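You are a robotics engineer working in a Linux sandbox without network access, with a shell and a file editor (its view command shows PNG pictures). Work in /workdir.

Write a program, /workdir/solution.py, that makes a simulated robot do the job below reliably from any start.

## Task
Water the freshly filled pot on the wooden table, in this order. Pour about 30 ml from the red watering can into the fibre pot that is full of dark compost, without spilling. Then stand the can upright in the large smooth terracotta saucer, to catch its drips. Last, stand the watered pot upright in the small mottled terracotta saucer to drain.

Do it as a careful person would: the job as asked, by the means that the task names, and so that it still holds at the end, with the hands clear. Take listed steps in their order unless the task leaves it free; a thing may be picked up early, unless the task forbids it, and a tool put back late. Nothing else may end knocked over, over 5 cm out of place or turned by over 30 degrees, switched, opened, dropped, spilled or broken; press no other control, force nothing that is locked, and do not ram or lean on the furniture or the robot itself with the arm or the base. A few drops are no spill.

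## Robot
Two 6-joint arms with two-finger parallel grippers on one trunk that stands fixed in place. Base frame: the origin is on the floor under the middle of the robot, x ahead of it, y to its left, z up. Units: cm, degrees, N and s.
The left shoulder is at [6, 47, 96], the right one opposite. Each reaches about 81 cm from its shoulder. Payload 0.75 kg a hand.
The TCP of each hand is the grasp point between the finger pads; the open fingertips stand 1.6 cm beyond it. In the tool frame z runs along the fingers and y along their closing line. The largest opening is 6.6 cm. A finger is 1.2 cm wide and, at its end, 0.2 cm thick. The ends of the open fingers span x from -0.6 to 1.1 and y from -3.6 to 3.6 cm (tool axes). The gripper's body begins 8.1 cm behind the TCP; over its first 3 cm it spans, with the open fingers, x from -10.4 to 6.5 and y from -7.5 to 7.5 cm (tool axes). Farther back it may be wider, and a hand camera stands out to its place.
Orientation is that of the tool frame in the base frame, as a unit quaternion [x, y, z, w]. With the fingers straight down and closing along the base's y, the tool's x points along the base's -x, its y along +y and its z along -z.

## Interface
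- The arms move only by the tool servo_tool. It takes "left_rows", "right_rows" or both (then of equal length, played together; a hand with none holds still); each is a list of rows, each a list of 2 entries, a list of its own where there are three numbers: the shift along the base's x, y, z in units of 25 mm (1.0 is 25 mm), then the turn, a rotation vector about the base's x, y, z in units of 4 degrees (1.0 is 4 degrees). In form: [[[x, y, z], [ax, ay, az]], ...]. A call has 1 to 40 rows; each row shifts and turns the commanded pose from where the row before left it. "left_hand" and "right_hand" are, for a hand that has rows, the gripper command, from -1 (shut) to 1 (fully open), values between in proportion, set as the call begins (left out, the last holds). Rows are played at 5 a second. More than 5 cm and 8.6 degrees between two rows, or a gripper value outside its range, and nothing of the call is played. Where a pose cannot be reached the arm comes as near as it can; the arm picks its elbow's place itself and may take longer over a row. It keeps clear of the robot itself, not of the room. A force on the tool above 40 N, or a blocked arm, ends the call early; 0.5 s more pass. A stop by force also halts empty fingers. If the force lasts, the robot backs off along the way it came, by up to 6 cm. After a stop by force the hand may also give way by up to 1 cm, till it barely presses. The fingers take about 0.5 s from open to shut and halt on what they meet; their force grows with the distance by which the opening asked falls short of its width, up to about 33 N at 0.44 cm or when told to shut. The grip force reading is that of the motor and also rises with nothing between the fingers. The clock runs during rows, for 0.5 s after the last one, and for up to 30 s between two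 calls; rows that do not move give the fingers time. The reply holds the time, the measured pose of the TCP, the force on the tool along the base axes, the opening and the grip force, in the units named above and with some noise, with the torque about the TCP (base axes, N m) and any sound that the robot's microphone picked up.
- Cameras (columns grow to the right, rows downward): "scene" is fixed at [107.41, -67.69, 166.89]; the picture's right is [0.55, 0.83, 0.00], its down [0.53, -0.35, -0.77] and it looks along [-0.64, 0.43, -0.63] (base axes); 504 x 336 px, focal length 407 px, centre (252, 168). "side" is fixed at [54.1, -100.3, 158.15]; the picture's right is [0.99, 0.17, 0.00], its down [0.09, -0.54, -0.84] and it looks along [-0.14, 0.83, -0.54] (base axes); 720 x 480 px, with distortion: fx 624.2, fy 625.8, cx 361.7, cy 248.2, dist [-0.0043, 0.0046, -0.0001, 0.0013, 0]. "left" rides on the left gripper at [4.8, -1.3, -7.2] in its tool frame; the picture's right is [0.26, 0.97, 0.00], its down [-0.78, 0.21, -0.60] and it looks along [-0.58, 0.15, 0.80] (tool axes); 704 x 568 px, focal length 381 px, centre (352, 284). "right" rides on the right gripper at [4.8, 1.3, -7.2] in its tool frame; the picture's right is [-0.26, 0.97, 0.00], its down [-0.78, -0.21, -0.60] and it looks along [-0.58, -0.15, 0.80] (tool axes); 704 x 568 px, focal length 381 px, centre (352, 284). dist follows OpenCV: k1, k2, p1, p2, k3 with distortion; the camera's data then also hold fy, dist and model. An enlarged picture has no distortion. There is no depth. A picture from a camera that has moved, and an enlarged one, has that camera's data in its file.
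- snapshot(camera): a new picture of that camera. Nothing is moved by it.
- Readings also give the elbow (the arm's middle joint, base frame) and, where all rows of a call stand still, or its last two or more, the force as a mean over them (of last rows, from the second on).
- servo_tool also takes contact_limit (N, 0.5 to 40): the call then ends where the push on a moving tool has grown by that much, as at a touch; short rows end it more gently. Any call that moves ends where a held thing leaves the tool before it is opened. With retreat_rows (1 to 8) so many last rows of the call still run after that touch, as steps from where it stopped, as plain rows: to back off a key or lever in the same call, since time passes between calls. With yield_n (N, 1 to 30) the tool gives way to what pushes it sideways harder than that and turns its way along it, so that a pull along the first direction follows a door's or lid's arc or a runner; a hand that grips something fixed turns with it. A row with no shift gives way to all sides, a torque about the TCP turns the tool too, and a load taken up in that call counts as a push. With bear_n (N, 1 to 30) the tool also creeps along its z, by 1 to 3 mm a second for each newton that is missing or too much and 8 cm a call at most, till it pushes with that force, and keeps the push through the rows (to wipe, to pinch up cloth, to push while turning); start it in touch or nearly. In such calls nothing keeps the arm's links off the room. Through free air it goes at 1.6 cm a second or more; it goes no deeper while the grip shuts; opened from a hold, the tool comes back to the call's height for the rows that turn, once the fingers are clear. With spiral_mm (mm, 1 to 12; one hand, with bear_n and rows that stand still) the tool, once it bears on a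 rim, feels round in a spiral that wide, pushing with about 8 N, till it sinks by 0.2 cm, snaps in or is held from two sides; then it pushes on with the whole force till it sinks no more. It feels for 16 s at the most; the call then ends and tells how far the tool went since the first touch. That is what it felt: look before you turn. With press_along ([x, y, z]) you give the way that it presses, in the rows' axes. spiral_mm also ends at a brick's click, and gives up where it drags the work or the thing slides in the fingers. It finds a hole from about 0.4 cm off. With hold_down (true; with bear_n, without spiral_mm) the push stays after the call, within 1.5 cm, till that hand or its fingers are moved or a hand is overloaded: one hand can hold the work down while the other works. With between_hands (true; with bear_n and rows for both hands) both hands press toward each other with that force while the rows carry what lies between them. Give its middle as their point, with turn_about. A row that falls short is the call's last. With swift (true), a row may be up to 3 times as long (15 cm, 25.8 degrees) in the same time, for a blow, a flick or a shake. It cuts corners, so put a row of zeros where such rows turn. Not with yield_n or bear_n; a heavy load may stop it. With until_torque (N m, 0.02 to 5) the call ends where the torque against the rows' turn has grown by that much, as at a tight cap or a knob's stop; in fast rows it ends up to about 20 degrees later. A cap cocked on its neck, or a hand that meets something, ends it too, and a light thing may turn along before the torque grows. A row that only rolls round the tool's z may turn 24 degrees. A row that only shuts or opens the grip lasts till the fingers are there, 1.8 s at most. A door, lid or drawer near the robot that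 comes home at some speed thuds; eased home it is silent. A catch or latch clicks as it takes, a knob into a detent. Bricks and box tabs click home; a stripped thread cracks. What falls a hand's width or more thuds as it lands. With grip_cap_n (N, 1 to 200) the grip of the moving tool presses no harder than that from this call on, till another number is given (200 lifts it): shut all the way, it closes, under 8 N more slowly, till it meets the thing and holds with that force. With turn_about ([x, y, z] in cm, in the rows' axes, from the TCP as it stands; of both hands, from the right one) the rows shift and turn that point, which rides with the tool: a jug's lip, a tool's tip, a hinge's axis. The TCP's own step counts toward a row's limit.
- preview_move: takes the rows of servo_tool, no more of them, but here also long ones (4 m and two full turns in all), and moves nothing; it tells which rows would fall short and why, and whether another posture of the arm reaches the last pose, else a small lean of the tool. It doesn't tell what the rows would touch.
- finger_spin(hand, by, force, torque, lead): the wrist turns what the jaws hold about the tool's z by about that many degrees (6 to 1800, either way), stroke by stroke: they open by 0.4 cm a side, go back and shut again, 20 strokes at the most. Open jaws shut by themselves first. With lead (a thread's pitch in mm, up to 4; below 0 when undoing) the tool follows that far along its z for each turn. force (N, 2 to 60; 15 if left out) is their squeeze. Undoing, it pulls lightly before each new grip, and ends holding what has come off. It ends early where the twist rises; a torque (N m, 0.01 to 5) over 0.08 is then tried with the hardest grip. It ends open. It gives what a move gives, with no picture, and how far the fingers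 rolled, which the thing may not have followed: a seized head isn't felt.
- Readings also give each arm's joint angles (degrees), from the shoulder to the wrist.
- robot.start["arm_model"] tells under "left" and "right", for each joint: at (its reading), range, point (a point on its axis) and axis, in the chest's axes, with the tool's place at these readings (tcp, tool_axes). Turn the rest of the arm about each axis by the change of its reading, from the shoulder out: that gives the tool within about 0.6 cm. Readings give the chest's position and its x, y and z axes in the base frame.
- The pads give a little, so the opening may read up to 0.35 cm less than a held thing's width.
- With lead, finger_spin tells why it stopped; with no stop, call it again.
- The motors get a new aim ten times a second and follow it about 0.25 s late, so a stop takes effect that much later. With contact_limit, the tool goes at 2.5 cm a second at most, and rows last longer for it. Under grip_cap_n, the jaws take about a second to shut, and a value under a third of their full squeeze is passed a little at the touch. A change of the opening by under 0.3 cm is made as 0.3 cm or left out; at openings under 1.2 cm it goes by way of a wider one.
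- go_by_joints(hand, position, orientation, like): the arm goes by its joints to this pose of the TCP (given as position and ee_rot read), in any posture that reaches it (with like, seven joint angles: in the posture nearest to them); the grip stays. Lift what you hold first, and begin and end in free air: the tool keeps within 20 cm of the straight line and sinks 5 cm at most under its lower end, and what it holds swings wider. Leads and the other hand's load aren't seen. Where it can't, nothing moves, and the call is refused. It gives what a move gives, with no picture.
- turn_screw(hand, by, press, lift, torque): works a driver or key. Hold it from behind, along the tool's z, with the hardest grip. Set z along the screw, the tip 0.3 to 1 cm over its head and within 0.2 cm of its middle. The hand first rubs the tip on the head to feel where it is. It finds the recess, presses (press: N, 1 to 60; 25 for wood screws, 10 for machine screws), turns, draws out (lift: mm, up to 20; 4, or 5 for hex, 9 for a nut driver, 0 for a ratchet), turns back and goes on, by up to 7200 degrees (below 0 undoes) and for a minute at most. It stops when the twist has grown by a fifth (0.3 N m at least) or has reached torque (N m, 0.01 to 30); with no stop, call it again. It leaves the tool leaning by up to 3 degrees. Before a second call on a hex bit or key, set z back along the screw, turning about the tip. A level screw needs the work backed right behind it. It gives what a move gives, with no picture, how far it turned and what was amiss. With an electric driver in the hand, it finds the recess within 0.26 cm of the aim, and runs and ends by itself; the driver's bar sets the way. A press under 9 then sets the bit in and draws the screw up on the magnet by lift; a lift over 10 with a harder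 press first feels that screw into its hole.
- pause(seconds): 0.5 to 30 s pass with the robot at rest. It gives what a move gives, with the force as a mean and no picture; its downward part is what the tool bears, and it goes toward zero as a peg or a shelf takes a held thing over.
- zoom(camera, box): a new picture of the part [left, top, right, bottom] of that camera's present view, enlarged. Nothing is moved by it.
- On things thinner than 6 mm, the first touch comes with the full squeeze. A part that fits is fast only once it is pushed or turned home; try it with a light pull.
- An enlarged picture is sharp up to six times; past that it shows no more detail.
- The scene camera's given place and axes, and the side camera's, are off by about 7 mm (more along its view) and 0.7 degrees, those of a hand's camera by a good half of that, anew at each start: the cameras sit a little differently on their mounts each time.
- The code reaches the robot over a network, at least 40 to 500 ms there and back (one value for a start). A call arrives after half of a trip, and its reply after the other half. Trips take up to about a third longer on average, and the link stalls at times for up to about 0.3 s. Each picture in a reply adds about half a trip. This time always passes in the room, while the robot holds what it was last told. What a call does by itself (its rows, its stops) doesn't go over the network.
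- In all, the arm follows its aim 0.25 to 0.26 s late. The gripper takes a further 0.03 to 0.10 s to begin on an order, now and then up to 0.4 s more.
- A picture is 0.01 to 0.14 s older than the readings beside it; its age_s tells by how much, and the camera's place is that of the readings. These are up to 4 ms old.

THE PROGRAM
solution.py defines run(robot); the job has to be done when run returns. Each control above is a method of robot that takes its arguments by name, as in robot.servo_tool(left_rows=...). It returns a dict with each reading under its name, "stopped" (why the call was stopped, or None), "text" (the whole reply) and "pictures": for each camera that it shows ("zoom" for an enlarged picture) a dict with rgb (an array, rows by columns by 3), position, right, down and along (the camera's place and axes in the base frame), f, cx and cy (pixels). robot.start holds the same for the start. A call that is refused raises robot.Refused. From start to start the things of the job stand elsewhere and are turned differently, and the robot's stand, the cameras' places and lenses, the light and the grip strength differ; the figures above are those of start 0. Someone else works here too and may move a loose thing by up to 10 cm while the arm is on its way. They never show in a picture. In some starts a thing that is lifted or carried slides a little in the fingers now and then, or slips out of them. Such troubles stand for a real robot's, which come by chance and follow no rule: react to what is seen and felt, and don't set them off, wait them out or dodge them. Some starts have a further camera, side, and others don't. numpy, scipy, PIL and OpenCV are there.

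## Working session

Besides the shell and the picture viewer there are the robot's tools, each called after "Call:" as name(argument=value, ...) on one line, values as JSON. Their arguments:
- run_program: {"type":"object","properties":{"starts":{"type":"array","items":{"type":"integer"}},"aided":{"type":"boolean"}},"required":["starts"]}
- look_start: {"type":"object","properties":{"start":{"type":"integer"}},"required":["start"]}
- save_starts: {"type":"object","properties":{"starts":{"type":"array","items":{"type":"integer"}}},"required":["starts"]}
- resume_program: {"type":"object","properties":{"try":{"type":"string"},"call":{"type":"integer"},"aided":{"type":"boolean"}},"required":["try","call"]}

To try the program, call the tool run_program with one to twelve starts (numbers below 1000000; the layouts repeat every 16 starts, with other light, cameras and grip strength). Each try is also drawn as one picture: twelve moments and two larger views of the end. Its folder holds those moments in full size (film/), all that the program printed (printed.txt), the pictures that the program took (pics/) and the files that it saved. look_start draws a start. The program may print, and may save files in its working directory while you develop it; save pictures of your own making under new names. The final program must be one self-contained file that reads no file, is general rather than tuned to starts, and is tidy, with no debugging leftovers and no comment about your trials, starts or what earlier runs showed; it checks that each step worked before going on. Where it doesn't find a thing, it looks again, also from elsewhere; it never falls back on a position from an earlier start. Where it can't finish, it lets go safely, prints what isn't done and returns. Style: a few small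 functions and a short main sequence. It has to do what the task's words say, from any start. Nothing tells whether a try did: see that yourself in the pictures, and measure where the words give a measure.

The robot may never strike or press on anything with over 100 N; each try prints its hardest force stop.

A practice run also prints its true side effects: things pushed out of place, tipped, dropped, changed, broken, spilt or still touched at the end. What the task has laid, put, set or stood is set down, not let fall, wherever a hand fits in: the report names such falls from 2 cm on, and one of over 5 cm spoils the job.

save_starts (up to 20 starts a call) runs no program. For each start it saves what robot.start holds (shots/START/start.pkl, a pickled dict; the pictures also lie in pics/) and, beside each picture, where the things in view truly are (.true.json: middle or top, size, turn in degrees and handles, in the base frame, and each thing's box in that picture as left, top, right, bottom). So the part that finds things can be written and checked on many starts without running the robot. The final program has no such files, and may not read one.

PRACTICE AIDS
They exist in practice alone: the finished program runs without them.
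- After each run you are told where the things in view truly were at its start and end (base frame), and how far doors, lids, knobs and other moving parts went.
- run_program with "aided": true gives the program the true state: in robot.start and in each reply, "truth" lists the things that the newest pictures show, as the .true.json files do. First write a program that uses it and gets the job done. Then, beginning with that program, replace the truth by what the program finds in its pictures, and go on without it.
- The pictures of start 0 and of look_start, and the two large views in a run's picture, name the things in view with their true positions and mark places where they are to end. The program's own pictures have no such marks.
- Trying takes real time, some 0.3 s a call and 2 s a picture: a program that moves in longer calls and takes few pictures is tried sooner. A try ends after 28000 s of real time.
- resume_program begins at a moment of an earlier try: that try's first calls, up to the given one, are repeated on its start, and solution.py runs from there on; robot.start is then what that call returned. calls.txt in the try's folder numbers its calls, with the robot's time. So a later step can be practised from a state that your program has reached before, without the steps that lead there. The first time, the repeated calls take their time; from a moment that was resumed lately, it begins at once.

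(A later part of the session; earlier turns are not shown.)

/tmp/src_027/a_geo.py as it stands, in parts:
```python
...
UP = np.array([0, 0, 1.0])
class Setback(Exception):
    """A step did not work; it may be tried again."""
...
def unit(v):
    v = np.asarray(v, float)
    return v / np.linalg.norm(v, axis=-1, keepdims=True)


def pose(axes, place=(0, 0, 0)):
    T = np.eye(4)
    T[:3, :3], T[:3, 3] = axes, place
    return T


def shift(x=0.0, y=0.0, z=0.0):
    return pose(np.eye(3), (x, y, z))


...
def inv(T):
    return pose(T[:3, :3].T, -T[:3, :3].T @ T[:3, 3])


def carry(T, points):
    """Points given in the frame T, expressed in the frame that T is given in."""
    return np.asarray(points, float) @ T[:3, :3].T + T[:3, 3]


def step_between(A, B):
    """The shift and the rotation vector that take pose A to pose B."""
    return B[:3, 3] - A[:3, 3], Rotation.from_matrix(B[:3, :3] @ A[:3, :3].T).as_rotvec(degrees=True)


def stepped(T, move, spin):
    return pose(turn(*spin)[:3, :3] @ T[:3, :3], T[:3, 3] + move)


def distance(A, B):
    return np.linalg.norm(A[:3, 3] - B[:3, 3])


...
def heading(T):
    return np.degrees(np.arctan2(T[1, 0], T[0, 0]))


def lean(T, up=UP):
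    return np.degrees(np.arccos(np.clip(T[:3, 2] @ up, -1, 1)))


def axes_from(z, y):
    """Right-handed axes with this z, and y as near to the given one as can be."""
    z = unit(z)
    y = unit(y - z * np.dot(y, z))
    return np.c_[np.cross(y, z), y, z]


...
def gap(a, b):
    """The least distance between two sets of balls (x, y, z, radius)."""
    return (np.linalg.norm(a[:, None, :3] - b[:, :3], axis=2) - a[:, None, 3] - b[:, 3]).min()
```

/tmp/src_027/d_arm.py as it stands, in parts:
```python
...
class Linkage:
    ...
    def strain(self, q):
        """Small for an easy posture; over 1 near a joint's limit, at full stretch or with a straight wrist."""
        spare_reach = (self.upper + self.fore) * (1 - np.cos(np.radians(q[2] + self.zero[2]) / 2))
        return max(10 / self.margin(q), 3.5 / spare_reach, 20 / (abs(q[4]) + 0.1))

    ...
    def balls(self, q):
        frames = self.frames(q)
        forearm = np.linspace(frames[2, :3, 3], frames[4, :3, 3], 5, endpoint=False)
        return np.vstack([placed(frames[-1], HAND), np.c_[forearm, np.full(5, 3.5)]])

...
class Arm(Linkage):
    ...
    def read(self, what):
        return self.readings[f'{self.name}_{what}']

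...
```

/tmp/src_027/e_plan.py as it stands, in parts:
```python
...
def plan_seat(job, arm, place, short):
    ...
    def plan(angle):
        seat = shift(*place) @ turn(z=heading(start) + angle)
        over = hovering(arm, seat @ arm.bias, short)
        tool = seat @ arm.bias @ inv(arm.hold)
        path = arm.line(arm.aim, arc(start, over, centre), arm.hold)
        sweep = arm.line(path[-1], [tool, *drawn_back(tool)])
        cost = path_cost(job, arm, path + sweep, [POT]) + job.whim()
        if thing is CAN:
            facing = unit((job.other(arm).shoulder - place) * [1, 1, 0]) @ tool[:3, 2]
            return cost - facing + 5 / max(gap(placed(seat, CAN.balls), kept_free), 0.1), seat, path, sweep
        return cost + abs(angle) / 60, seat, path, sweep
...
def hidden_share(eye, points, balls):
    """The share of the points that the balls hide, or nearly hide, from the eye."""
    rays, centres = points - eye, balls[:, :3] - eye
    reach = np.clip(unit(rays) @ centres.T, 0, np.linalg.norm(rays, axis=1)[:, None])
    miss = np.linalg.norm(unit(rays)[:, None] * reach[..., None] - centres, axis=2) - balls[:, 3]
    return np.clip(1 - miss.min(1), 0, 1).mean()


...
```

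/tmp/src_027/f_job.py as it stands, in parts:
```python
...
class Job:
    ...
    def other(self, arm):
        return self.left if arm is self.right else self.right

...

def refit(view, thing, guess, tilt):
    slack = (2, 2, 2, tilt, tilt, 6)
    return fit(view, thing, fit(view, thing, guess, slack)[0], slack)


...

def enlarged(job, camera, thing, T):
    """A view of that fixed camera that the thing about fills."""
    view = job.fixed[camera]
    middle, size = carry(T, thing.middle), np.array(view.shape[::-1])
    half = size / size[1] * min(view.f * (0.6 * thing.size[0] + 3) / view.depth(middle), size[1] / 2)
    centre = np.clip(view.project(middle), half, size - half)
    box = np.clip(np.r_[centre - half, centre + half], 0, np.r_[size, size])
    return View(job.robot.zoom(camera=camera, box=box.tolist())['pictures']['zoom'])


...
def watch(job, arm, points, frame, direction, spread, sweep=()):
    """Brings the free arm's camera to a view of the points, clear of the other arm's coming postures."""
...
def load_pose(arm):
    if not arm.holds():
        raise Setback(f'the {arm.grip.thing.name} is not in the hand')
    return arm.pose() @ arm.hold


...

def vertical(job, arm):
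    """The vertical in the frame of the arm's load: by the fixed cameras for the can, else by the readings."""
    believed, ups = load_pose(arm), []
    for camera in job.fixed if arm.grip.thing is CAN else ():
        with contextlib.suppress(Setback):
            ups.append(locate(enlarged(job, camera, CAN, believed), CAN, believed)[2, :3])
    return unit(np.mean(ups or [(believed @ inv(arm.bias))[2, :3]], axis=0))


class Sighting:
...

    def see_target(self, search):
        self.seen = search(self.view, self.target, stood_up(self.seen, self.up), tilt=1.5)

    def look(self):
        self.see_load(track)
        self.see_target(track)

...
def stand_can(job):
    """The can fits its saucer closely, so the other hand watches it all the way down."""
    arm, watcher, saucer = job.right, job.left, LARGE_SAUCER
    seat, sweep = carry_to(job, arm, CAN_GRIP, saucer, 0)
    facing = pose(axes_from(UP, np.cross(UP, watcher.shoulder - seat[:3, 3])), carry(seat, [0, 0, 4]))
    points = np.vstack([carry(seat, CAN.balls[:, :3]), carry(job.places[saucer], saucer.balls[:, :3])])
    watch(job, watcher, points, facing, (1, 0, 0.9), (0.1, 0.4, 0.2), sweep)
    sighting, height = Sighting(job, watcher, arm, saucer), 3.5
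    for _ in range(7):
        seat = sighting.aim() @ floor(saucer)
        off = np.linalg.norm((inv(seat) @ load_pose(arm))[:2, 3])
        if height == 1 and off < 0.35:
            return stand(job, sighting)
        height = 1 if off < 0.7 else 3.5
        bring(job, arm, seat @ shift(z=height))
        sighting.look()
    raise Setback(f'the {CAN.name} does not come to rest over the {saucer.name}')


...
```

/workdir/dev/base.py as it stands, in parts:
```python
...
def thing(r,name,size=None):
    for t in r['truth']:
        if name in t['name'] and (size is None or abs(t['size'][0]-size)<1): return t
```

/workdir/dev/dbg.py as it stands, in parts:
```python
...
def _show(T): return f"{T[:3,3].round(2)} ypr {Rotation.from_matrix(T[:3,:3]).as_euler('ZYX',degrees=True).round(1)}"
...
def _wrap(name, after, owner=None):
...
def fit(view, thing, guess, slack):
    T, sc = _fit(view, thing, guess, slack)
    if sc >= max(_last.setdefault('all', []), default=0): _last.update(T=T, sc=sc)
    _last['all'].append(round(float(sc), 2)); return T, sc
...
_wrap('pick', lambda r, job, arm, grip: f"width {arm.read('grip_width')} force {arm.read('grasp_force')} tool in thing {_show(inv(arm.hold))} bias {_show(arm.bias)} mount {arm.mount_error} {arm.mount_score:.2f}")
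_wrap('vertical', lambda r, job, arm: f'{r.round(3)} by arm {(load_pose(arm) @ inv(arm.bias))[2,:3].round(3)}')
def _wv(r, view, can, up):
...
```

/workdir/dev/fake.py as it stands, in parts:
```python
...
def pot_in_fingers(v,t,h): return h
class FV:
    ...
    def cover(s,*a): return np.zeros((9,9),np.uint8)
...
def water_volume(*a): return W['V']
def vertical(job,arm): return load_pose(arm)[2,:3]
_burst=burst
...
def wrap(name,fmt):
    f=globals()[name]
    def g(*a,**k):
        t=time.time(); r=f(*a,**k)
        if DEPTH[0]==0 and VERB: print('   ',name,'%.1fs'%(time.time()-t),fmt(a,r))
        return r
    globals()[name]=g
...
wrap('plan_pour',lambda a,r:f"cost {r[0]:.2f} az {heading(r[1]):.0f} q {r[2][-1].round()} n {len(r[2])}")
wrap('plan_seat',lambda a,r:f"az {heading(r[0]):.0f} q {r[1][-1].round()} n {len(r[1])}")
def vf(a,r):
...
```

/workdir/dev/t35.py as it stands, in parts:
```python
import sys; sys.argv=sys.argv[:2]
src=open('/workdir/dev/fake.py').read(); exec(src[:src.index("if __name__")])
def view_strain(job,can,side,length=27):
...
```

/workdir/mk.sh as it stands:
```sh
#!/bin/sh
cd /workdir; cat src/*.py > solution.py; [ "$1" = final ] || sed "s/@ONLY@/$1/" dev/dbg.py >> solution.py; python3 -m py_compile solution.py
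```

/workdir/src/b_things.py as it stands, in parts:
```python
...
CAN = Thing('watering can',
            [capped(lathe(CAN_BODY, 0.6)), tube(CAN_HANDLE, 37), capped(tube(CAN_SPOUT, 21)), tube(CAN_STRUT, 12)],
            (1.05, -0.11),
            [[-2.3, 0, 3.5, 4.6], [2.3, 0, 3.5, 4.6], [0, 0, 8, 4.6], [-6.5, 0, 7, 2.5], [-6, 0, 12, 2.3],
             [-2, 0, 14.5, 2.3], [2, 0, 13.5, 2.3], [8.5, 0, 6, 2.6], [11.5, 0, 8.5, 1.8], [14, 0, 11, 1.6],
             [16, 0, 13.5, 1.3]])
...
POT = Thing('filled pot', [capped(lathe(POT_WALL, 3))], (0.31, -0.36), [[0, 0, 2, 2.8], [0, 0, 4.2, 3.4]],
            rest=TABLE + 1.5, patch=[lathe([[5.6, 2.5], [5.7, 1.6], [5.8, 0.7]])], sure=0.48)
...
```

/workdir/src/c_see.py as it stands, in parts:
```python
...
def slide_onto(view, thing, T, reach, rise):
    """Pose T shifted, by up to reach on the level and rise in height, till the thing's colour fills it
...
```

```bash
cd /workdir && python3 - <<'E'
def sub(f,a,b):
    s=open(f).read(); assert s.count(a)==1,(f,a,s.count(a)); open(f,'w').write(s.replace(a,b))
f='src/f_job.py'
s=open(f).read()
a=s.index('def refit('); b=s.index('def enlarged(')
s=s[:a]+'''def around(T, cm):
    return [shift(*cm * side * axis) @ T for axis in np.eye(3) for side in (1, -1)]


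def refit(view, thing, guess, tilt):
    slack = (2, 2, 2, tilt, tilt, 6)
    return fit(view, thing, fit(view, thing, guess, slack)[0], slack)


def best_near(view, thing, guess, tilt):
    return max((refit(view, thing, T, tilt) for T in [guess] + around(guess, 0.6)), key=lambda match: match[1])


def locate(view, thing, guess, tilt=6):
    """The thing's pose in the view, near the guess or as far from it as it may have been moved.

    tilt: how far the guess may well lean.
    """
    best, best_score = None, thing.sure
    slid = slide_onto(view, thing, guess, 11, 3)[0]
    for count, T in enumerate([guess, slid] + around(slid, 2) + around(guess, 2)):
        T, score = refit(view, thing, T, tilt)
        score -= 0.03 * min(distance(T, guess), 3)
        if score > best_score:
            best, best_score = T, score
        if count and best_score > thing.sure + 0.12:
            break
    if best is None:
        raise Setback(f'the {thing.name} does not show where it should')
    return best_near(view, thing, best, tilt)[0]


def track(view, thing, last, tilt=6):
    """The same for a thing that has just been seen, and is most likely still there."""
    T, score = best_near(view, thing, last, tilt)
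    return T if score > thing.sure and distance(T, last) < 1.5 else locate(view, thing, last, tilt)


'''+s[b:]
a=s.index('def vertical('); b=s.index('    def see_target(')
s=s[:a]+'''def misreading(job, arm):
    """What takes the arm's readings to the room: by the fixed cameras for the can, else by how the load stood."""
    believed, seen = load_pose(arm), []
    for camera in job.fixed if arm.grip.thing is CAN else ():
        with contextlib.suppress(Setback):
            seen.append(locate(enlarged(job, camera, CAN, believed), CAN, believed))
    if not seen:
        return believed @ inv(arm.bias) @ inv(believed)
    return stepped(seen[0], *np.divide(step_between(seen[0], seen[-1]), 2)) @ inv(believed)


class Sighting:
    """Repeated looks from one place at an arm's load and at the thing that it is brought to.

    load, seen and up: the load, the target and the vertical as the watching camera has them;
    offset: what takes the arm's readings to these.
    """

    def __init__(self, job, watcher, arm, target):
        self.watcher, self.arm, self.target = watcher, arm, target
        self.offset = to_room = misreading(job, arm)
        self.see_load(locate)
        room = self.offset @ inv(to_room)
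        self.up, self.seen = room[:3, 2], room @ job.places[target]
        self.see_target(locate)

    def see_load(self, search):
        arm, self.view = self.arm, self.watcher.look()
        if self.watcher is arm:
            arm.hold = pot_in_fingers(self.view, arm.pose(), arm.hold)
            self.load = load_pose(arm)
            self.view.hidden |= cv2.dilate(self.view.cover(POT.grids, self.load), np.ones((9, 9))) > 0
        else:
            self.load = search(self.view, arm.grip.thing, self.offset @ load_pose(arm))
        self.offset = self.load @ inv(load_pose(arm))

'''+s[b:]
open(f,'w').write(s)
sub('src/e_plan.py',"return cost - facing + 5 /","return cost - 2 * facing + 5 /")
sub('dev/dbg.py',"""_wrap('vertical', lambda r, job, arm: f'{r.round(3)} by arm {(load_pose(arm) @ inv(arm.bias))[2,:3].round(3)}')""",
"""_wrap('misreading', lambda r, job, arm: f'{_show(inv(load_pose(arm)) @ r @ load_pose(arm))} bias {_show(inv(arm.bias))}')""")
sub('dev/fake.py',"def vertical(job,arm): return load_pose(arm)[2,:3]","def misreading(job,arm): return np.eye(4)")
sub('dev/fake.py',"""wrap('plan_seat',lambda a,r:f"az {heading(r[0]):.0f} q {r[1][-1].round()} n {len(r[1])}")""",
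"""wrap('plan_seat',lambda a,r:f"az {heading(r[0]):.0f} q {r[1][-1].round()} n {len(r[1])} facing {unit((a[0].other(a[1]).shoulder-a[2])*[1,1,0])@(r[0]@inv(a[1].hold))[:3,2]:.2f} strain {max(a[1].strain(q) for q in r[1]+r[2]):.2f}")""")
E
python3 dev/fake.py "range(0,8)" v > /tmp/f0.txt & python3 dev/fake.py "range(8,16)" v > /tmp/f1.txt; wait; cat /tmp/f0.txt /tmp/f1.txt | cut -c1-170
```

```text
0
    plan_grasp 1.0s tool az -90 flip False q [ 56.  34.  86. -95.  81.  47.]
    plan_pour 0.2s cost 1.00 az 100 q [  43.   35.   76. -119.   38.   51.] n 8
    plan_view 1.3s 8 q [ -44.   14.   61.   -8.   48. -131.] eye [ 3. 16. 31.] d 34 gap 6.1
    plan_seat 0.1s az 100 q [  32.   -6.  139. -149.   47.   84.] n 14 facing -0.31 strain 0.57
    plan_view 2.4s 8 q [-70.  20.  69.  30.  47.  83.] eye [30. -2. 26.] d 40 gap 9.4
    plan_grasp 0.1s tool az 0 flip False q [-53.  20.  85.  48.  53. -76.]
    plan_seat 0.1s az 15 q [-37.  17. 104.  60.  42. -93.] n 11 facing -0.57 strain 0.55
Done: 30 ml poured, and the can and the pot stand in their saucers.
      calls 72 jumps 29 6s
1
    plan_grasp 1.3s tool az 90 flip True q [  63.   14.  121.   56.  -61. -141.]
    plan_pour 0.2s cost 1.13 az 10 q [ 54.  22.  98. -64. -53. -55.] n 20
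    plan_view 1.9s 8 q [-17.  13.  75. -56.  93. -63.] eye [ 3. 13. 24.] d 28 gap 9.7
    plan_seat 0.2s az -20 q [ 24.  -6. 139. -56. -60. -69.] n 17 facing 0.70 strain 0.41
    plan_view 4.7s 8 q [-70.  15.  76.  -1.  51. -29.] eye [26.  9. 21.] d 34 gap 11.2
    plan_grasp 0.1s tool az 0 flip False q [-65.  11.  99.  52.  59. -89.]
    plan_seat 0.2s az 15 q [ -43.    7.  119.   64.   44. -103.] n 11 facing -0.53 strain 0.55
Done: 30 ml poured, and the can and the pot stand in their saucers.
      calls 69 jumps 26 9s
2
    plan_grasp 1.6s tool az -90 flip False q [ 21.   9. 129.  22. -50. -88.]
    plan_pour 0.1s cost 1.00 az 110 q [ 29.  22.  99.  17. -31. -88.] n 9
    plan_view 0.7s 8 q [ -56.   26.   50.   10.   47. -150.] eye [ 8. 15. 29.] d 34 gap 7.7
    plan_seat 0.1s az 170 q [ 10.  14. 112. -78. -74. -22.] n 14 facing 0.78 strain 0.64
    plan_view 3.9s 8 q [-74.  13.  81.  40.  50.  73.] eye [28.  1. 25.] d 38 gap 11.9
    plan_grasp 0.1s tool az -30 flip False q [-52.  18.  89.  32.  32. -44.]
    plan_seat 0.2s az 30 q [-42.  21.  99.  58.  36. -84.] n 11 facing -0.46 strain 0.65
Done: 30 ml poured, and the can and the pot stand in their saucers.
      calls 72 jumps 28 7s
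3
    plan_grasp 1.5s tool az 90 flip True q [  54.   17.  117.   63.  -65. -146.]
    plan_pour 0.2s cost 1.14 az 0 q [ 46.  26.  91. -64. -50. -53.] n 22
    plan_view 1.1s 8 q [-32.  16.  57. -10.  68. 164.] eye [ 1. 13. 26.] d 29 gap 6.8
    plan_seat 0.2s az -15 q [  6.   7. 123. -76. -74. -58.] n 18 facing 0.72 strain 0.68
    plan_view 3.1s 8 q [-47.  20.  77. -51.  42. -15.] eye [30. -2. 23.] d 38 gap 16.0
    plan_grasp 0.1s tool az -15 flip False q [-52.  19.  86.  43.  41. -61.]
    plan_seat 0.2s az 30 q [-39.  24.  93.  57.  46. -89.] n 11 facing -0.59 strain 0.53
Done: 30 ml poured, and the can and the pot stand in their saucers.
      calls 75 jumps 33 7s
4
    plan_grasp 1.5s tool az 90 flip True q [  59.   12.  125.   66.  -69. -145.]
    plan_pour 0.2s cost 1.12 az 0 q [ 50.  20. 102. -58. -49. -60.] n 21
    plan_view 1.2s 8 q [-36.  14.  62.  -8.  69. 148.] eye [ 3. 14. 25.] d 29 gap 6.6
    plan_seat 0.2s az -15 q [ 15.   2. 130. -69. -68. -62.] n 17 facing 0.73 strain 0.53
    plan_view 4.0s 8 q [-73.   7.  80.  22.  60.  53.] eye [33.  1. 26.] d 43 gap 18.4
    plan_grasp 0.1s tool az 0 flip False q [-63.  26.  75.  48.  62. -80.]
    plan_seat 0.2s az 15 q [-40.  24.  94.  57.  47. -90.] n 11 facing -0.59 strain 0.49
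Done: 30 ml poured, and the can and the pot stand in their saucers.
      calls 74 jumps 31 8s
5
    plan_grasp 1.3s tool az 90 flip True q [  54.   11.  127.   49.  -59. -137.]
    plan_pour 0.2s cost 1.09 az 0 q [ 51.  21. 101. -57. -48. -60.] n 20
    plan_view 1.3s 8 q [-37.  21.  45.   0.  90. 138.] eye [ 3. 14. 27.] d 30 gap 9.1
    plan_seat 0.2s az 0 q [ 22.  12. 116. -76. -73. -56.] n 12 facing 0.86 strain 0.61
    plan_view 4.9s 8 q [-44.  17.  71. -30.  67.   5.] eye [25. -4. 22.] d 34 gap 12.7
    plan_grasp 0.1s tool az 0 flip False q [-63.  24.  78.  49.  61. -81.]
    plan_seat 0.2s az 15 q [-46.  19. 102.  59.  50. -98.] n 10 facing -0.57 strain 0.47
Done: 30 ml poured, and the can and the pot stand in their saucers.
      calls 71 jumps 28 9s
6
    plan_grasp 1.3s tool az 90 flip True q [  46.   13.  124.   55.  -61. -141.]
    plan_pour 0.2s cost 1.06 az 10 q [ 34.  24.  95. -78. -69. -47.] n 21
    plan_view 1.2s 8 q [-40.  23.  49.  -3.  65. 155.] eye [ 1. 13. 26.] d 29 gap 6.7
    plan_seat 0.2s az -35 q [ -0.  -1. 133. -65. -65. -64.] n 18 facing 0.46 strain 0.48
    plan_view 1.7s 8 q [-77.  19.  82.  60.  43.  55.] eye [38.  2. 22.] d 44 gap 20.7
    plan_grasp 0.1s tool az -45 flip False q [-39.  22.  83. -10.  28.  13.]
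    plan_seat 0.2s az 0 q [-17.  28.  87. -47.  29.  62.] n 13 facing 0.04 strain 0.78
Done: 30 ml poured, and the can and the pot stand in their saucers.
      calls 74 jumps 30 6s
7
    plan_grasp 1.6s tool az 90 flip True q [  65.   19.  112.   72.  -71. -151.]
    plan_pour 0.2s cost 1.22 az 0 q [ 56.  28.  88. -57. -42. -57.] n 22
    plan_view 1.5s 8 q [-31.  12.  58.  -2.  85. 143.] eye [ 3. 14. 27.] d 30 gap 8.2
    plan_seat 0.2s az -15 q [ 23.   2. 129. -63. -63. -64.] n 18 facing 0.72 strain 0.47
    plan_view 4.8s 8 q [-47.  22.  64. -30.  70.   4.] eye [25. -4. 22.] d 34 gap 11.9
    plan_grasp 0.1s tool az 0 flip False q [-59.  15.  93.  51.  56. -83.]
    plan_seat 0.2s az 15 q [-32.  18. 103.  60.  39. -89.] n 11 facing -0.57 strain 0.60
Done: 30 ml poured, and the can and the pot stand in their saucers.
      calls 73 jumps 29 10s
8
    plan_grasp 1.6s tool az 90 flip False q [ 71.  17. 116.  77. -76.  29.]
    plan_pour 0.2s cost 1.55 az -10 q [ 66.  28.  88. -29. -29. 100.] n 23
    plan_view 2.1s 8 q [-28.   5.  67.  -9.  82. 159.] eye [ 3. 14. 27.] d 30 gap 9.1
    plan_seat 0.2s az 5 q [ 31.  13. 113. -74. -69. 124.] n 16 facing 0.90 strain 0.61
    plan_view 5.6s 8 q [-68.  12.  86.  12.  53. -43.] eye [19.  8. 17.] d 27 gap 5.0
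    plan_grasp 0.1s tool az 0 flip False q [-65.  11.  99.  52.  58. -89.]
    plan_seat 0.1s az 15 q [ -41.   11.  114.   63.   43. -100.] n 10 facing -0.54 strain 0.55
Done: 30 ml poured, and the can and the pot stand in their saucers.
      calls 75 jumps 32 11s
9
    plan_grasp 0.7s tool az -90 flip False q [ -7.  36.  84. -87. -84. -13.]
    plan_pour 0.1s cost 1.00 az 110 q [ 31.  20. 101.  20. -33. -91.] n 12
    plan_view 0.7s 8 q [ -59.   25.   57. -151.  -34.   12.] eye [ 6. 15. 28.] d 32 gap 5.7
    plan_seat 0.1s az 140 q [-12.  -4. 137. -70. -70. -31.] n 14 facing 0.45 strain 0.64
    plan_view 1.6s 8 q [-54.  21.  70. -50.  36. -64.] eye [33. -3. 29.] d 44 gap 15.6
    plan_grasp 0.1s tool az -15 flip False q [-60.  21.  83.  46.  48. -69.]
    plan_seat 0.2s az 15 q [-46.  17. 105.  61.  38. -90.] n 12 facing -0.44 strain 0.62
Done: 30 ml poured, and the can and the pot stand in their saucers.
      calls 73 jumps 30 4s
10
    plan_grasp 1.9s tool az 90 flip True q [  51.   17.  116.   61.  -63. -145.]
    plan_pour 0.3s cost 1.12 az 0 q [ 44.  27.  90. -66. -51. -51.] n 21
    plan_view 1.4s 8 q [-32.  21.  51. -10.  70. 164.] eye [ 1. 13. 26.] d 29 gap 6.0
    plan_seat 0.2s az -15 q [ 12.  10. 118. -72. -69. -58.] n 17 facing 0.69 strain 0.50
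    plan_view 3.6s 8 q [-69.  12.  72.  22.  61.  56.] eye [33.  1. 26.] d 43 gap 18.4
    plan_grasp 0.1s tool az -15 flip False q [-51.  22.  82.  41.  42. -59.]
    plan_seat 0.2s az 30 q [-40.  25.  91.  56.  47. -89.] n 10 facing -0.59 strain 0.53
Done: 30 ml poured, and the can and the pot stand in their saucers.
      calls 77 jumps 33 8s
11
    plan_grasp 1.8s tool az -90 flip False q [ 68.  16. 119. -96.  84.  61.]
    plan_pour 0.2s cost 0.64 az 90 q [  59.   22.   98. -107.   63.   50.] n 8
    plan_view 2.0s 8 q [ -50.    4.   68.  -10.   62. -119.] eye [ 1. 16. 31.] d 35 gap 7.6
    plan_seat 0.1s az 120 q [  46.  -12.  145. -157.   46.   90.] n 9 facing 0.09 strain 0.91
    plan_view 4.5s 8 q [-50.  12.  69. -22.  80.  25.] eye [32. -6. 26.] d 42 gap 9.9
    plan_grasp 0.1s tool az 0 flip False q [-66.  11.  98.  52.  59. -89.]
    plan_seat 0.1s az 15 q [ -43.    9.  116.   63.   45. -102.] n 10 facing -0.54 strain 0.53
Done: 30 ml poured, and the can and the pot stand in their saucers.
      calls 65 jumps 23 9s
12
    plan_grasp 1.6s tool az 90 flip True q [  59.   12.  125.   66.  -69. -145.]
    plan_pour 0.2s cost 1.11 az 10 q [ 43.  20. 102. -71. -62. -52.] n 22
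    plan_view 1.6s 8 q [-23.  30.  47. -56.  94. -74.] eye [ 3. 13. 24.] d 28 gap 8.9
    plan_seat 0.2s az -20 q [ 18.   0. 132. -63. -63. -65.] n 15 facing 0.67 strain 0.43
    plan_view 4.6s 8 q [-64.  27.  60.  -3.  59. -13.] eye [25.  6. 19.] d 32 gap 9.2
    plan_grasp 0.1s tool az 0 flip False q [-63.  26.  75.  48.  62. -80.]
    plan_seat 0.2s az 15 q [-47.  17. 104.  59.  50. -99.] n 11 facing -0.56 strain 0.47
Done: 30 ml poured, and the can and the pot stand in their saucers.
      calls 71 jumps 28 9s
13
    plan_grasp 1.5s tool az 90 flip True q [  53.   16.  118.   63.  -64. -146.]
    plan_pour 0.2s cost 1.11 az 0 q [ 46.  26.  92. -64. -50. -53.] n 21
    plan_view 1.5s 8 q [-32.  17.  57. -10.  68. 164.] eye [ 1. 13. 26.] d 29 gap 5.9
    plan_seat 0.3s az -15 q [ 10.  10. 118. -74. -71. -57.] n 18 facing 0.69 strain 0.55
    plan_view 4.1s 8 q [-69.  16.  67.  21.  63.  57.] eye [33.  1. 26.] d 43 gap 18.3
    plan_grasp 0.1s tool az -15 flip False q [-52.  20.  85.  42.  42. -61.]
    plan_seat 0.2s az 30 q [-42.  25.  92.  56.  48. -91.] n 10 facing -0.59 strain 0.53
Done: 30 ml poured, and the can and the pot stand in their saucers.
      calls 76 jumps 33 9s
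14
    plan_grasp 1.3s tool az 90 flip True q [  46.   13.  124.   55.  -61. -141.]
    plan_pour 0.2s cost 1.06 az 10 q [ 34.  24.  95. -78. -69. -47.] n 21
    plan_view 1.0s 8 q [-40.  22.  50.  -2.  64. 155.] eye [ 1. 13. 26.] d 29 gap 5.9
    plan_seat 0.2s az -35 q [  4.  -1. 133. -62. -62. -65.] n 17 facing 0.46 strain 0.42
    plan_view 2.2s 8 q [-65.  20.  64.  14.  49.  89.] eye [34. -5. 27.] d 43 gap 19.1
    plan_grasp 0.1s tool az -45 flip False q [-39.  22.  83. -10.  28.  13.]
    plan_seat 0.2s az 0 q [-17.  23.  95. -51.  27.  68.] n 14 facing 0.06 strain 0.84
Done: 30 ml poured, and the can and the pot stand in their saucers.
      calls 76 jumps 32 6s
15
    plan_grasp 1.3s tool az -90 flip True q [ 12.   7. 132. -16. -50. 116.]
    plan_pour 0.2s cost 0.93 az 90 q [ 49.  21. 100.  66. -56.  54.] n 10
    plan_view 1.4s 8 q [ -46.    7.   65.  -17.   59. -110.] eye [ 5. 18. 34.] d 39 gap 11.8
    plan_seat 0.1s az 150 q [  1.  -3. 136. -68. -68. 149.] n 14 facing 0.59 strain 0.57
    plan_view 2.8s 8 q [-64.  17.  79.   4.  36. 104.] eye [29. -8. 22.] d 37 gap 12.0
    plan_grasp 0.1s tool az 0 flip False q [-63.  23.  80.  49.  61. -81.]
    plan_seat 0.2s az 15 q [-44.  18. 103.  60.  47. -97.] n 11 facing -0.57 strain 0.49
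Done: 30 ml poured, and the can and the pot stand in their saucers.
      calls 76 jumps 32 7s
```

```bash
cd /workdir && grep -n -A32 'plan_seat' runs/027_start123/log.txt | head -60 | cut -c1-220
```

```text
100: 141.7 plan_seat [ 36.5  -20.11  85.8 ] ypr [103.4   0.    0. ] q [  56.  -11.  142. -123.   56.   71.]
101- 154.6 watch [-76.  -1.  97.  35.  43.  74.] eye [30. -2. 26.]
102- 154.6   see#63 waterin [ 35.91 -20.03  89.02] ypr [111.2  -4.3   8.6] [0.78, 0.69] off 1.5 d 38 L
103- 154.6   see#64 waterin [ 35.77 -22.91  90.98] ypr [104.4   4.3   0.2] [0.47, 0.98] off 2.7 d 136 L
104- 154.6   see#65 waterin [ 36.86 -21.57  90.13] ypr [103.7   4.8  -0.5] [0.94, 0.94] off 1.3 d 108 L
105- 154.6 vertical [-0.08 -0.    1.  ] by arm [-0.01 -0.    1.  ]
106- 154.6   see#63 large s [ 36.15 -17.84  84.57] ypr [8.3 9.4 1.2] [0.6, 0.6, 0.0, 0.62, 0.51, 0.0, 0.55, 0.54, 0.64] off 2.2 d 39 L
107- 154.6 aim load in target [-1.26  1.71  4.49] ypr [-0.   4.6 -0.2]
108- 159.3 bring err [ 0.05 -0.07  0.01 -0.45 -0.33 -0.17] width 0.61
109- 159.3   see#66 waterin [ 36.99 -18.01  88.77] ypr [112.2  -8.6   8.5] [0.58] off 0.3 d 37 T
110- 159.3   see#66 large s [ 36.09 -17.62  84.77] ypr [15.4  8.8  2.8] [0.63] off 0.3 d 39 T
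111- 159.3 aim load in target [-0.06 -0.07  4.11] ypr [-0.   0.5 -0.1]
112- 161.8 bring err [ 0.09 -0.11  0.14 -0.55 -0.26 -0.07] width 0.61
113- 161.8   see#67 waterin [ 36.75 -18.28  86.35] ypr [114.   -6.9   8.1] [0.65] off 0.5 d 38 T
114- 161.8   see#67 large s [ 36.2  -17.97  84.44] ypr [26.7  8.6  2.6] [0.8] off 0.5 d 39 T
115- 161.8 aim load in target [-0.19 -0.08  2.01] ypr [-0.   2.5 -0.3]
116- 161.8 aim load in target [-0.19 -0.08  2.01] ypr [-0.   2.5 -0.3]
117- 176.3 set_down [ 37.61 -18.23  87.05] ypr [102.7  -9.4   1.8]
118- 176.3   see#68 large s [ 36.42 -18.2   84.21] ypr [30.5  8.3  0.8] [0.85] off 0.4 d 39 T
119- 176.3   see#68 waterin [ 36.42 -18.13  84.64] ypr [112.9  -8.6   7.6] [0.62] off 0.6 d 39 T
120-Setback: the watering can does not stand well in the large saucer.
121- 187.6 find watering can [ 37.88 -19.51] 103 [0.96, 0.58, 0.58, 0.97, 0.33, 0.4, 0.97, 0.88]
122- 187.6 plan_grasp [-2.9  0.  15.8] ypr [-180.   16.  -90.] q [  92.  -13.  157.   81.  -83. -109.]
123- 200.5   see#73 waterin [ 37.21 -19.21  85.14] ypr [102.2  -4.    3. ] [0.95, 0.95] off 0.8 d 16 L
124- 204.9   see#74 waterin [ 37.31 -19.2   85.43] ypr [101.8  -4.2   2.3] [0.93] off 0.3 d 14 T
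125- 207.6   see#75 waterin [ 37.19 -19.12  85.66] ypr [101.9  -4.3   2.6] [0.95] off 0.3 d 10 T
126- 213.5   see#76 waterin [ 37.11 -19.07  85.86] ypr [102.4  -3.9   2.6] [0.93] off 0.2 d 6 T
127- 225.3 pick width 0.68 force 27.1 tool in thing [-2.84 -0.46 15.64] ypr [179.9  16.6 -89.8] bias [0.   0.   0.86] ypr [ 0.  -3.9  2.6] mount [-0.2  -0.27 -0.63] 1.00
128- 225.3 find large saucer [ 36.49 -20.06] 0 [0.85, 0.36, 0.89, 0.25, 0.74, 0.77]
129: 225.3 plan_seat [ 36.49 -20.06  85.8 ] ypr [162.4   0.    0. ] q [ 15.   0. 128. -70. -63. -22.]
130- 239.7 watch [-78.  12.  92.  49.  43.  63.] eye [25. -0. 21.]
131- 239.7   see#81 waterin [ 37.22 -18.53  89.36] ypr [169.2  -5.4   6.3] [0.97, 0.96] off 2.2 d 31 L
132- 239.7   see#82 waterin [ 35.93 -21.06  90.82] ypr [163.6  -0.4   1.1] [0.29, 0.91] off 1.2 d 137 L
133- 239.7   see#83 waterin [ 37.26 -20.06  90.15] ypr [162.9   1.    1.3] [0.97, 0.97] off 1.1 d 108 L
134- 239.7 vertical [-0.01  0.02  1.  ] by arm [0.01 0.   1.  ]
135- 239.7   see#81 large s [ 37.28 -18.12  84.02] ypr [ 1.1  6.3 -4.4] [0.82, 0.84] off 0.8 d 34 L
136- 239.7 aim load in target [0.51 0.88 5.26] ypr [0.  0.3 1.2]
137- 244.3 bring err [-0.2  -0.   -0.07 -0.09  0.47  0.15] width 0.61
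138- 244.3   see#84 waterin [ 37.55 -17.83  88.17] ypr [169.2  -6.1   5.2] [0.93] off 0.1 d 31 T
139- 244.3   see#84 large s [ 37.34 -18.09  83.9 ] ypr [ 1.9  5.5 -3.5] [0.62] off 0.1 d 34 T
140- 244.3 aim load in target [0.27 0.09 4.28] ypr [-0.  -0.4  0.1]
141- 247.2 bring err [-0.28  0.1   0.01  0.2   0.46  0.05] width 0.61
142- 247.2   see#85 waterin [ 36.97 -17.89  85.8 ] ypr [169.4  -6.3   4.9] [0.95] off 0.3 d 32 T
143- 247.2   see#85 large s [ 37.18 -17.92  84.21] ypr [ 1.8  6.8 -3.8] [0.65] off 0.4 d 34 T
144- 247.2 aim load in target [0.37 0.15 1.55] ypr [ 0.  -0.6 -0.1]
145- 252.2 bring err [ 0.07  0.03  0.17 -0.15  0.01 -0.03] width 0.61
146- 252.2   see#86 waterin [ 37.49 -17.73  86.17] ypr [169.3  -5.7   5.2] [0.96] off 0.0 d 32 T
147- 252.2   see#86 large s [ 37.3  -18.08  84.08] ypr [ 3.1  6.7 -4.5] [0.71] off 0.2 d 34 T
148- 252.2 aim load in target [ 0.09 -0.2   2.12] ypr [-0.  -0.   0.1]
149- 252.2 aim load in target [ 0.09 -0.2   2.12] ypr [-0.  -0.   0.1]
150- 266.9 set_down [ 37.1  -19.31  86.43] ypr [162.4  -4.5   1.6]
151- 266.9   see#87 large s [ 37.32 -18.    84.11] ypr [ 3.5  6.5 -4.6] [0.71] off 0.1 d 33 T
152- 266.9   see#87 waterin [ 37.27 -17.94  84.86] ypr [169.3  -5.6   5.2] [0.98] off 0.2 d 33 T
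153- 282.0 find filled pot [49.79  9.9 ] 0 [0.85, 0.2, 0.14, 0.87, 0.52, 0.87, 0.75]
154- 282.0 plan_grasp [-0.3  0.   3.6] ypr [180.  48. 180.] q [-64.  14.  95.  51.  59. -87.]
155- 289.7   see#92 filled  [47.94 11.41 85.21] ypr [-0.1  1.7 -5.4] [0.22, 0.67, 0.37, 0.19, 0.67, 0.35, 0.27, 0.45, 0.29, 0.3, 0.28, 0.19, 0.41, 0.26] off 2.7 d 19 L
156- 294.2   see#93 filled  [48.81 12.13 85.46] ypr [-0.3  3.4 -6.3] [0.4, 0.4, 0.74] off 1.1 d 18 T
157- 297.4   see#94 filled  [48.98 11.86 85.97] ypr [-0.2  2.4 -6.6] [0.77] off 0.6 d 14 T
158- 303.2   see#95 filled  [49.32 11.77 86.13] ypr [-0.2  2.2 -6.5] [0.63] off 0.4 d 9 T
159- 311.9 pick width 4.93 force 5.0 tool in thing [-0.14 -0.04  3.38] ypr [-179.5   48.  -179.2] bias [ 0.    0.   -0.37] ypr [-0.   2.2 -6.5] mount [ 0.14 -0.12  0.14] 1.00
```

```bash
cd /workdir && python3 - <<'E'
def sub(f,a,b):
    s=open(f).read(); assert s.count(a)==1,(f,a,s.count(a)); open(f,'w').write(s.replace(a,b))
sub('src/f_job.py',"""    facing = pose(axes_from(UP, np.cross(UP, watcher.shoulder - seat[:3, 3])), carry(seat, [0, 0, 4]))
""","""    ahead = unit(watcher.shoulder - seat[:3, 3]) @ seat[:3, 0]
""")
sub('src/f_job.py',"watch(job, watcher, points, facing, (1, 0, 0.9), (0.1, 0.4, 0.2), sweep)","watch(job, watcher, points, seat @ shift(z=4), (0.6 * ahead, 0.8, 0.9), (0.2, 0.05, 0.2), sweep)")
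sub('dev/fake.py',"""gap {gap(arm.balls(r[0]),a[6]):.1f}\"""","""gap {gap(arm.balls(r[0]),a[6]):.1f} hid {hidden_share(carry(frame,e),pts,job.other(arm).balls(job.other(arm).aim)):.2f} strain {arm.strain(r[0]):.2f}\"""")
E
python3 dev/fake.py "range(0,8)" v > /tmp/f0.txt & python3 dev/fake.py "range(8,16)" v > /tmp/f1.txt; wait; cat /tmp/f0.txt /tmp/f1.txt | grep -v 'plan_grasp\|plan_pour\|calls\|facing -0.[45]' | cut -c1-170
```

```text
0
    plan_view 1.3s 8 q [ -44.   14.   61.   -8.   48. -131.] eye [ 3. 16. 31.] d 34 gap 6.1 hid 0.30 strain 0.61
    plan_seat 0.1s az 100 q [  32.   -6.  139. -149.   47.   84.] n 14 facing -0.31 strain 0.57
    plan_view 1.2s 8 q [-89.  27.  63.  44.  68. -28.] eye [30. 28. 18.] d 44 gap 11.6 hid 0.04 strain 0.58
Done: 30 ml poured, and the can and the pot stand in their saucers.
1
    plan_view 1.8s 8 q [-17.  13.  75. -56.  93. -63.] eye [ 3. 13. 24.] d 28 gap 9.7 hid 0.13 strain 0.39
    plan_seat 0.2s az -20 q [ 24.  -6. 139. -56. -60. -69.] n 17 facing 0.70 strain 0.41
    plan_view 2.4s 8 q [-46.  22.  62. -37.  76.   4.] eye [-15.  23.  24.] d 37 gap 14.2 hid 0.03 strain 0.59
Done: 30 ml poured, and the can and the pot stand in their saucers.
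2
    plan_view 0.7s 8 q [ -56.   26.   50.   10.   47. -150.] eye [ 8. 15. 29.] d 34 gap 7.7 hid 0.29 strain 1.04
    plan_seat 0.1s az 170 q [ 10.  14. 112. -78. -74. -22.] n 14 facing 0.78 strain 0.64
    plan_view 2.2s 8 q [-66.  15.  72.  19.  54.  78.] eye [ 14. -24.  26.] d 38 gap 15.2 hid 0.03 strain 0.42
Done: 30 ml poured, and the can and the pot stand in their saucers.
3
    plan_view 1.1s 8 q [-32.  16.  57. -10.  68. 164.] eye [ 1. 13. 26.] d 29 gap 6.8 hid 0.13 strain 0.93
    plan_seat 0.2s az -15 q [  6.   7. 123. -76. -74. -58.] n 18 facing 0.72 strain 0.68
    plan_view 1.8s 8 q [-61.  25.  60.   3.  58.  55.] eye [-18.  24.  21.] d 37 gap 15.0 hid 0.02 strain 0.66
Done: 30 ml poured, and the can and the pot stand in their saucers.
4
    plan_view 1.3s 8 q [-36.  14.  62.  -8.  69. 148.] eye [ 3. 14. 25.] d 29 gap 6.6 hid 0.12 strain 0.61
    plan_seat 0.2s az -15 q [ 15.   2. 130. -69. -68. -62.] n 17 facing 0.73 strain 0.53
    plan_view 3.1s 8 q [-48.   8.  78. -36.  60. -14.] eye [-22.  24.  28.] d 43 gap 19.2 hid 0.03 strain 0.35
Done: 30 ml poured, and the can and the pot stand in their saucers.
5
    plan_view 1.3s 8 q [-37.  21.  45.   0.  90. 138.] eye [ 3. 14. 27.] d 30 gap 9.1 hid 0.12 strain 1.38
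    plan_seat 0.2s az 0 q [ 22.  12. 116. -76. -73. -56.] n 12 facing 0.86 strain 0.61
    plan_view 2.6s 8 q [-44.  19.  74. -39.  59. -29.] eye [-9. 20. 23.] d 32 gap 9.3 hid 0.03 strain 0.39
Done: 30 ml poured, and the can and the pot stand in their saucers.
6
    plan_view 0.9s 8 q [-40.  23.  49.  -3.  65. 155.] eye [ 1. 13. 26.] d 29 gap 6.7 hid 0.13 strain 1.07
    plan_seat 0.1s az -35 q [ -0.  -1. 133. -65. -65. -64.] n 18 facing 0.46 strain 0.48
    plan_view 0.9s 8 q [-62.  24.  67.  17.  39.  91.] eye [-26.  22.  23.] d 41 gap 18.0 hid 0.02 strain 0.51
    plan_seat 0.1s az 0 q [-17.  28.  87. -47.  29.  62.] n 13 facing 0.04 strain 0.78
Done: 30 ml poured, and the can and the pot stand in their saucers.
7
    plan_view 1.3s 8 q [-31.  12.  58.  -2.  85. 143.] eye [ 3. 14. 27.] d 30 gap 8.2 hid 0.12 strain 0.71
    plan_seat 0.2s az -15 q [ 23.   2. 129. -63. -63. -64.] n 18 facing 0.72 strain 0.47
    plan_view 2.4s 8 q [-45.  17.  74. -35.  67.  -2.] eye [-16.  23.  23.] d 36 gap 14.2 hid 0.02 strain 0.40
Done: 30 ml poured, and the can and the pot stand in their saucers.
8
    plan_view 1.4s 8 q [-28.   5.  67.  -9.  82. 159.] eye [ 3. 14. 27.] d 30 gap 9.1 hid 0.12 strain 0.61
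    plan_seat 0.2s az 5 q [ 31.  13. 113. -74. -69. 124.] n 16 facing 0.90 strain 0.61
    plan_view 3.1s 8 q [-48.   2.  88. -27.  66.  -8.] eye [-11.  23.  25.] d 36 gap 12.5 hid 0.03 strain 0.30
Done: 30 ml poured, and the can and the pot stand in their saucers.
9
    plan_view 0.7s 8 q [ -59.   25.   57. -151.  -34.   12.] eye [ 6. 15. 28.] d 32 gap 5.7 hid 0.30 strain 0.75
    plan_seat 0.2s az 140 q [-12.  -4. 137. -70. -70. -31.] n 14 facing 0.45 strain 0.64
    plan_view 1.0s 8 q [-66.  26.  66.  23.  37.  85.] eye [ 25. -21.  22.] d 40 gap 12.8 hid 0.02 strain 0.54
Done: 30 ml poured, and the can and the pot stand in their saucers.
10
    plan_view 0.9s 8 q [-32.  21.  51. -10.  70. 164.] eye [ 1. 13. 26.] d 29 gap 6.0 hid 0.13 strain 0.98
    plan_seat 0.2s az -15 q [ 12.  10. 118. -72. -69. -58.] n 17 facing 0.69 strain 0.50
    plan_view 1.9s 8 q [-44.  15.  69. -37.  63. -12.] eye [-22.  24.  28.] d 43 gap 19.3 hid 0.03 strain 0.46
Done: 30 ml poured, and the can and the pot stand in their saucers.
11
    plan_view 1.9s 8 q [ -50.    4.   68.  -10.   62. -119.] eye [ 1. 16. 31.] d 35 gap 7.6 hid 0.26 strain 0.48
    plan_seat 0.1s az 120 q [  46.  -12.  145. -157.   46.   90.] n 9 facing 0.09 strain 0.91
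    plan_view 2.2s 8 q [-30.  33.  59. -69.  80. -73.] eye [ 20. -21.  28.] d 40 gap 14.3 hid 0.03 strain 0.69
Done: 30 ml poured, and the can and the pot stand in their saucers.
12
    plan_view 1.9s 8 q [-23.  30.  47. -56.  94. -74.] eye [ 3. 13. 24.] d 28 gap 8.9 hid 0.13 strain 1.19
    plan_seat 0.2s az -20 q [ 18.   0. 132. -63. -63. -65.] n 15 facing 0.67 strain 0.43
    plan_view 2.6s 8 q [-44.   5.  96. -61.  36. -74.] eye [-17.  23.  29.] d 41 gap 19.2 hid 0.03 strain 0.56
Done: 30 ml poured, and the can and the pot stand in their saucers.
13
    plan_view 1.1s 8 q [-32.  17.  57. -10.  68. 164.] eye [ 1. 13. 26.] d 29 gap 5.9 hid 0.13 strain 0.90
    plan_seat 0.2s az -15 q [ 10.  10. 118. -74. -71. -57.] n 18 facing 0.69 strain 0.55
    plan_view 1.7s 8 q [-45.  19.  64. -37.  64. -14.] eye [-22.  24.  28.] d 43 gap 19.2 hid 0.03 strain 0.56
Done: 30 ml poured, and the can and the pot stand in their saucers.
14
    plan_view 0.9s 8 q [-40.  22.  50.  -2.  64. 155.] eye [ 1. 13. 26.] d 29 gap 5.9 hid 0.13 strain 1.03
    plan_seat 0.2s az -35 q [  4.  -1. 133. -62. -62. -65.] n 17 facing 0.46 strain 0.42
    plan_view 1.1s 8 q [-50.  26.  54. -15.  55. 117.] eye [-22.  27.  26.] d 43 gap 19.9 hid 0.02 strain 0.84
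    plan_seat 0.1s az 0 q [-17.  23.  95. -51.  27.  68.] n 14 facing 0.06 strain 0.84
Done: 30 ml poured, and the can and the pot stand in their saucers.
15
    plan_view 1.2s 8 q [ -46.    7.   65.  -17.   59. -110.] eye [ 5. 18. 34.] d 39 gap 11.8 hid 0.25 strain 0.54
    plan_seat 0.1s az 150 q [  1.  -3. 136. -68. -68. 149.] n 14 facing 0.59 strain 0.57
    plan_view 1.5s 8 q [-56.  24.  64. -13.  49. 124.] eye [ 14. -25.  23.] d 37 gap 14.6 hid 0.02 strain 0.55
Done: 30 ml poured, and the can and the pot stand in their saucers.
```

```bash
cd /workdir && ./mk.sh
```

```text
(no output)
```

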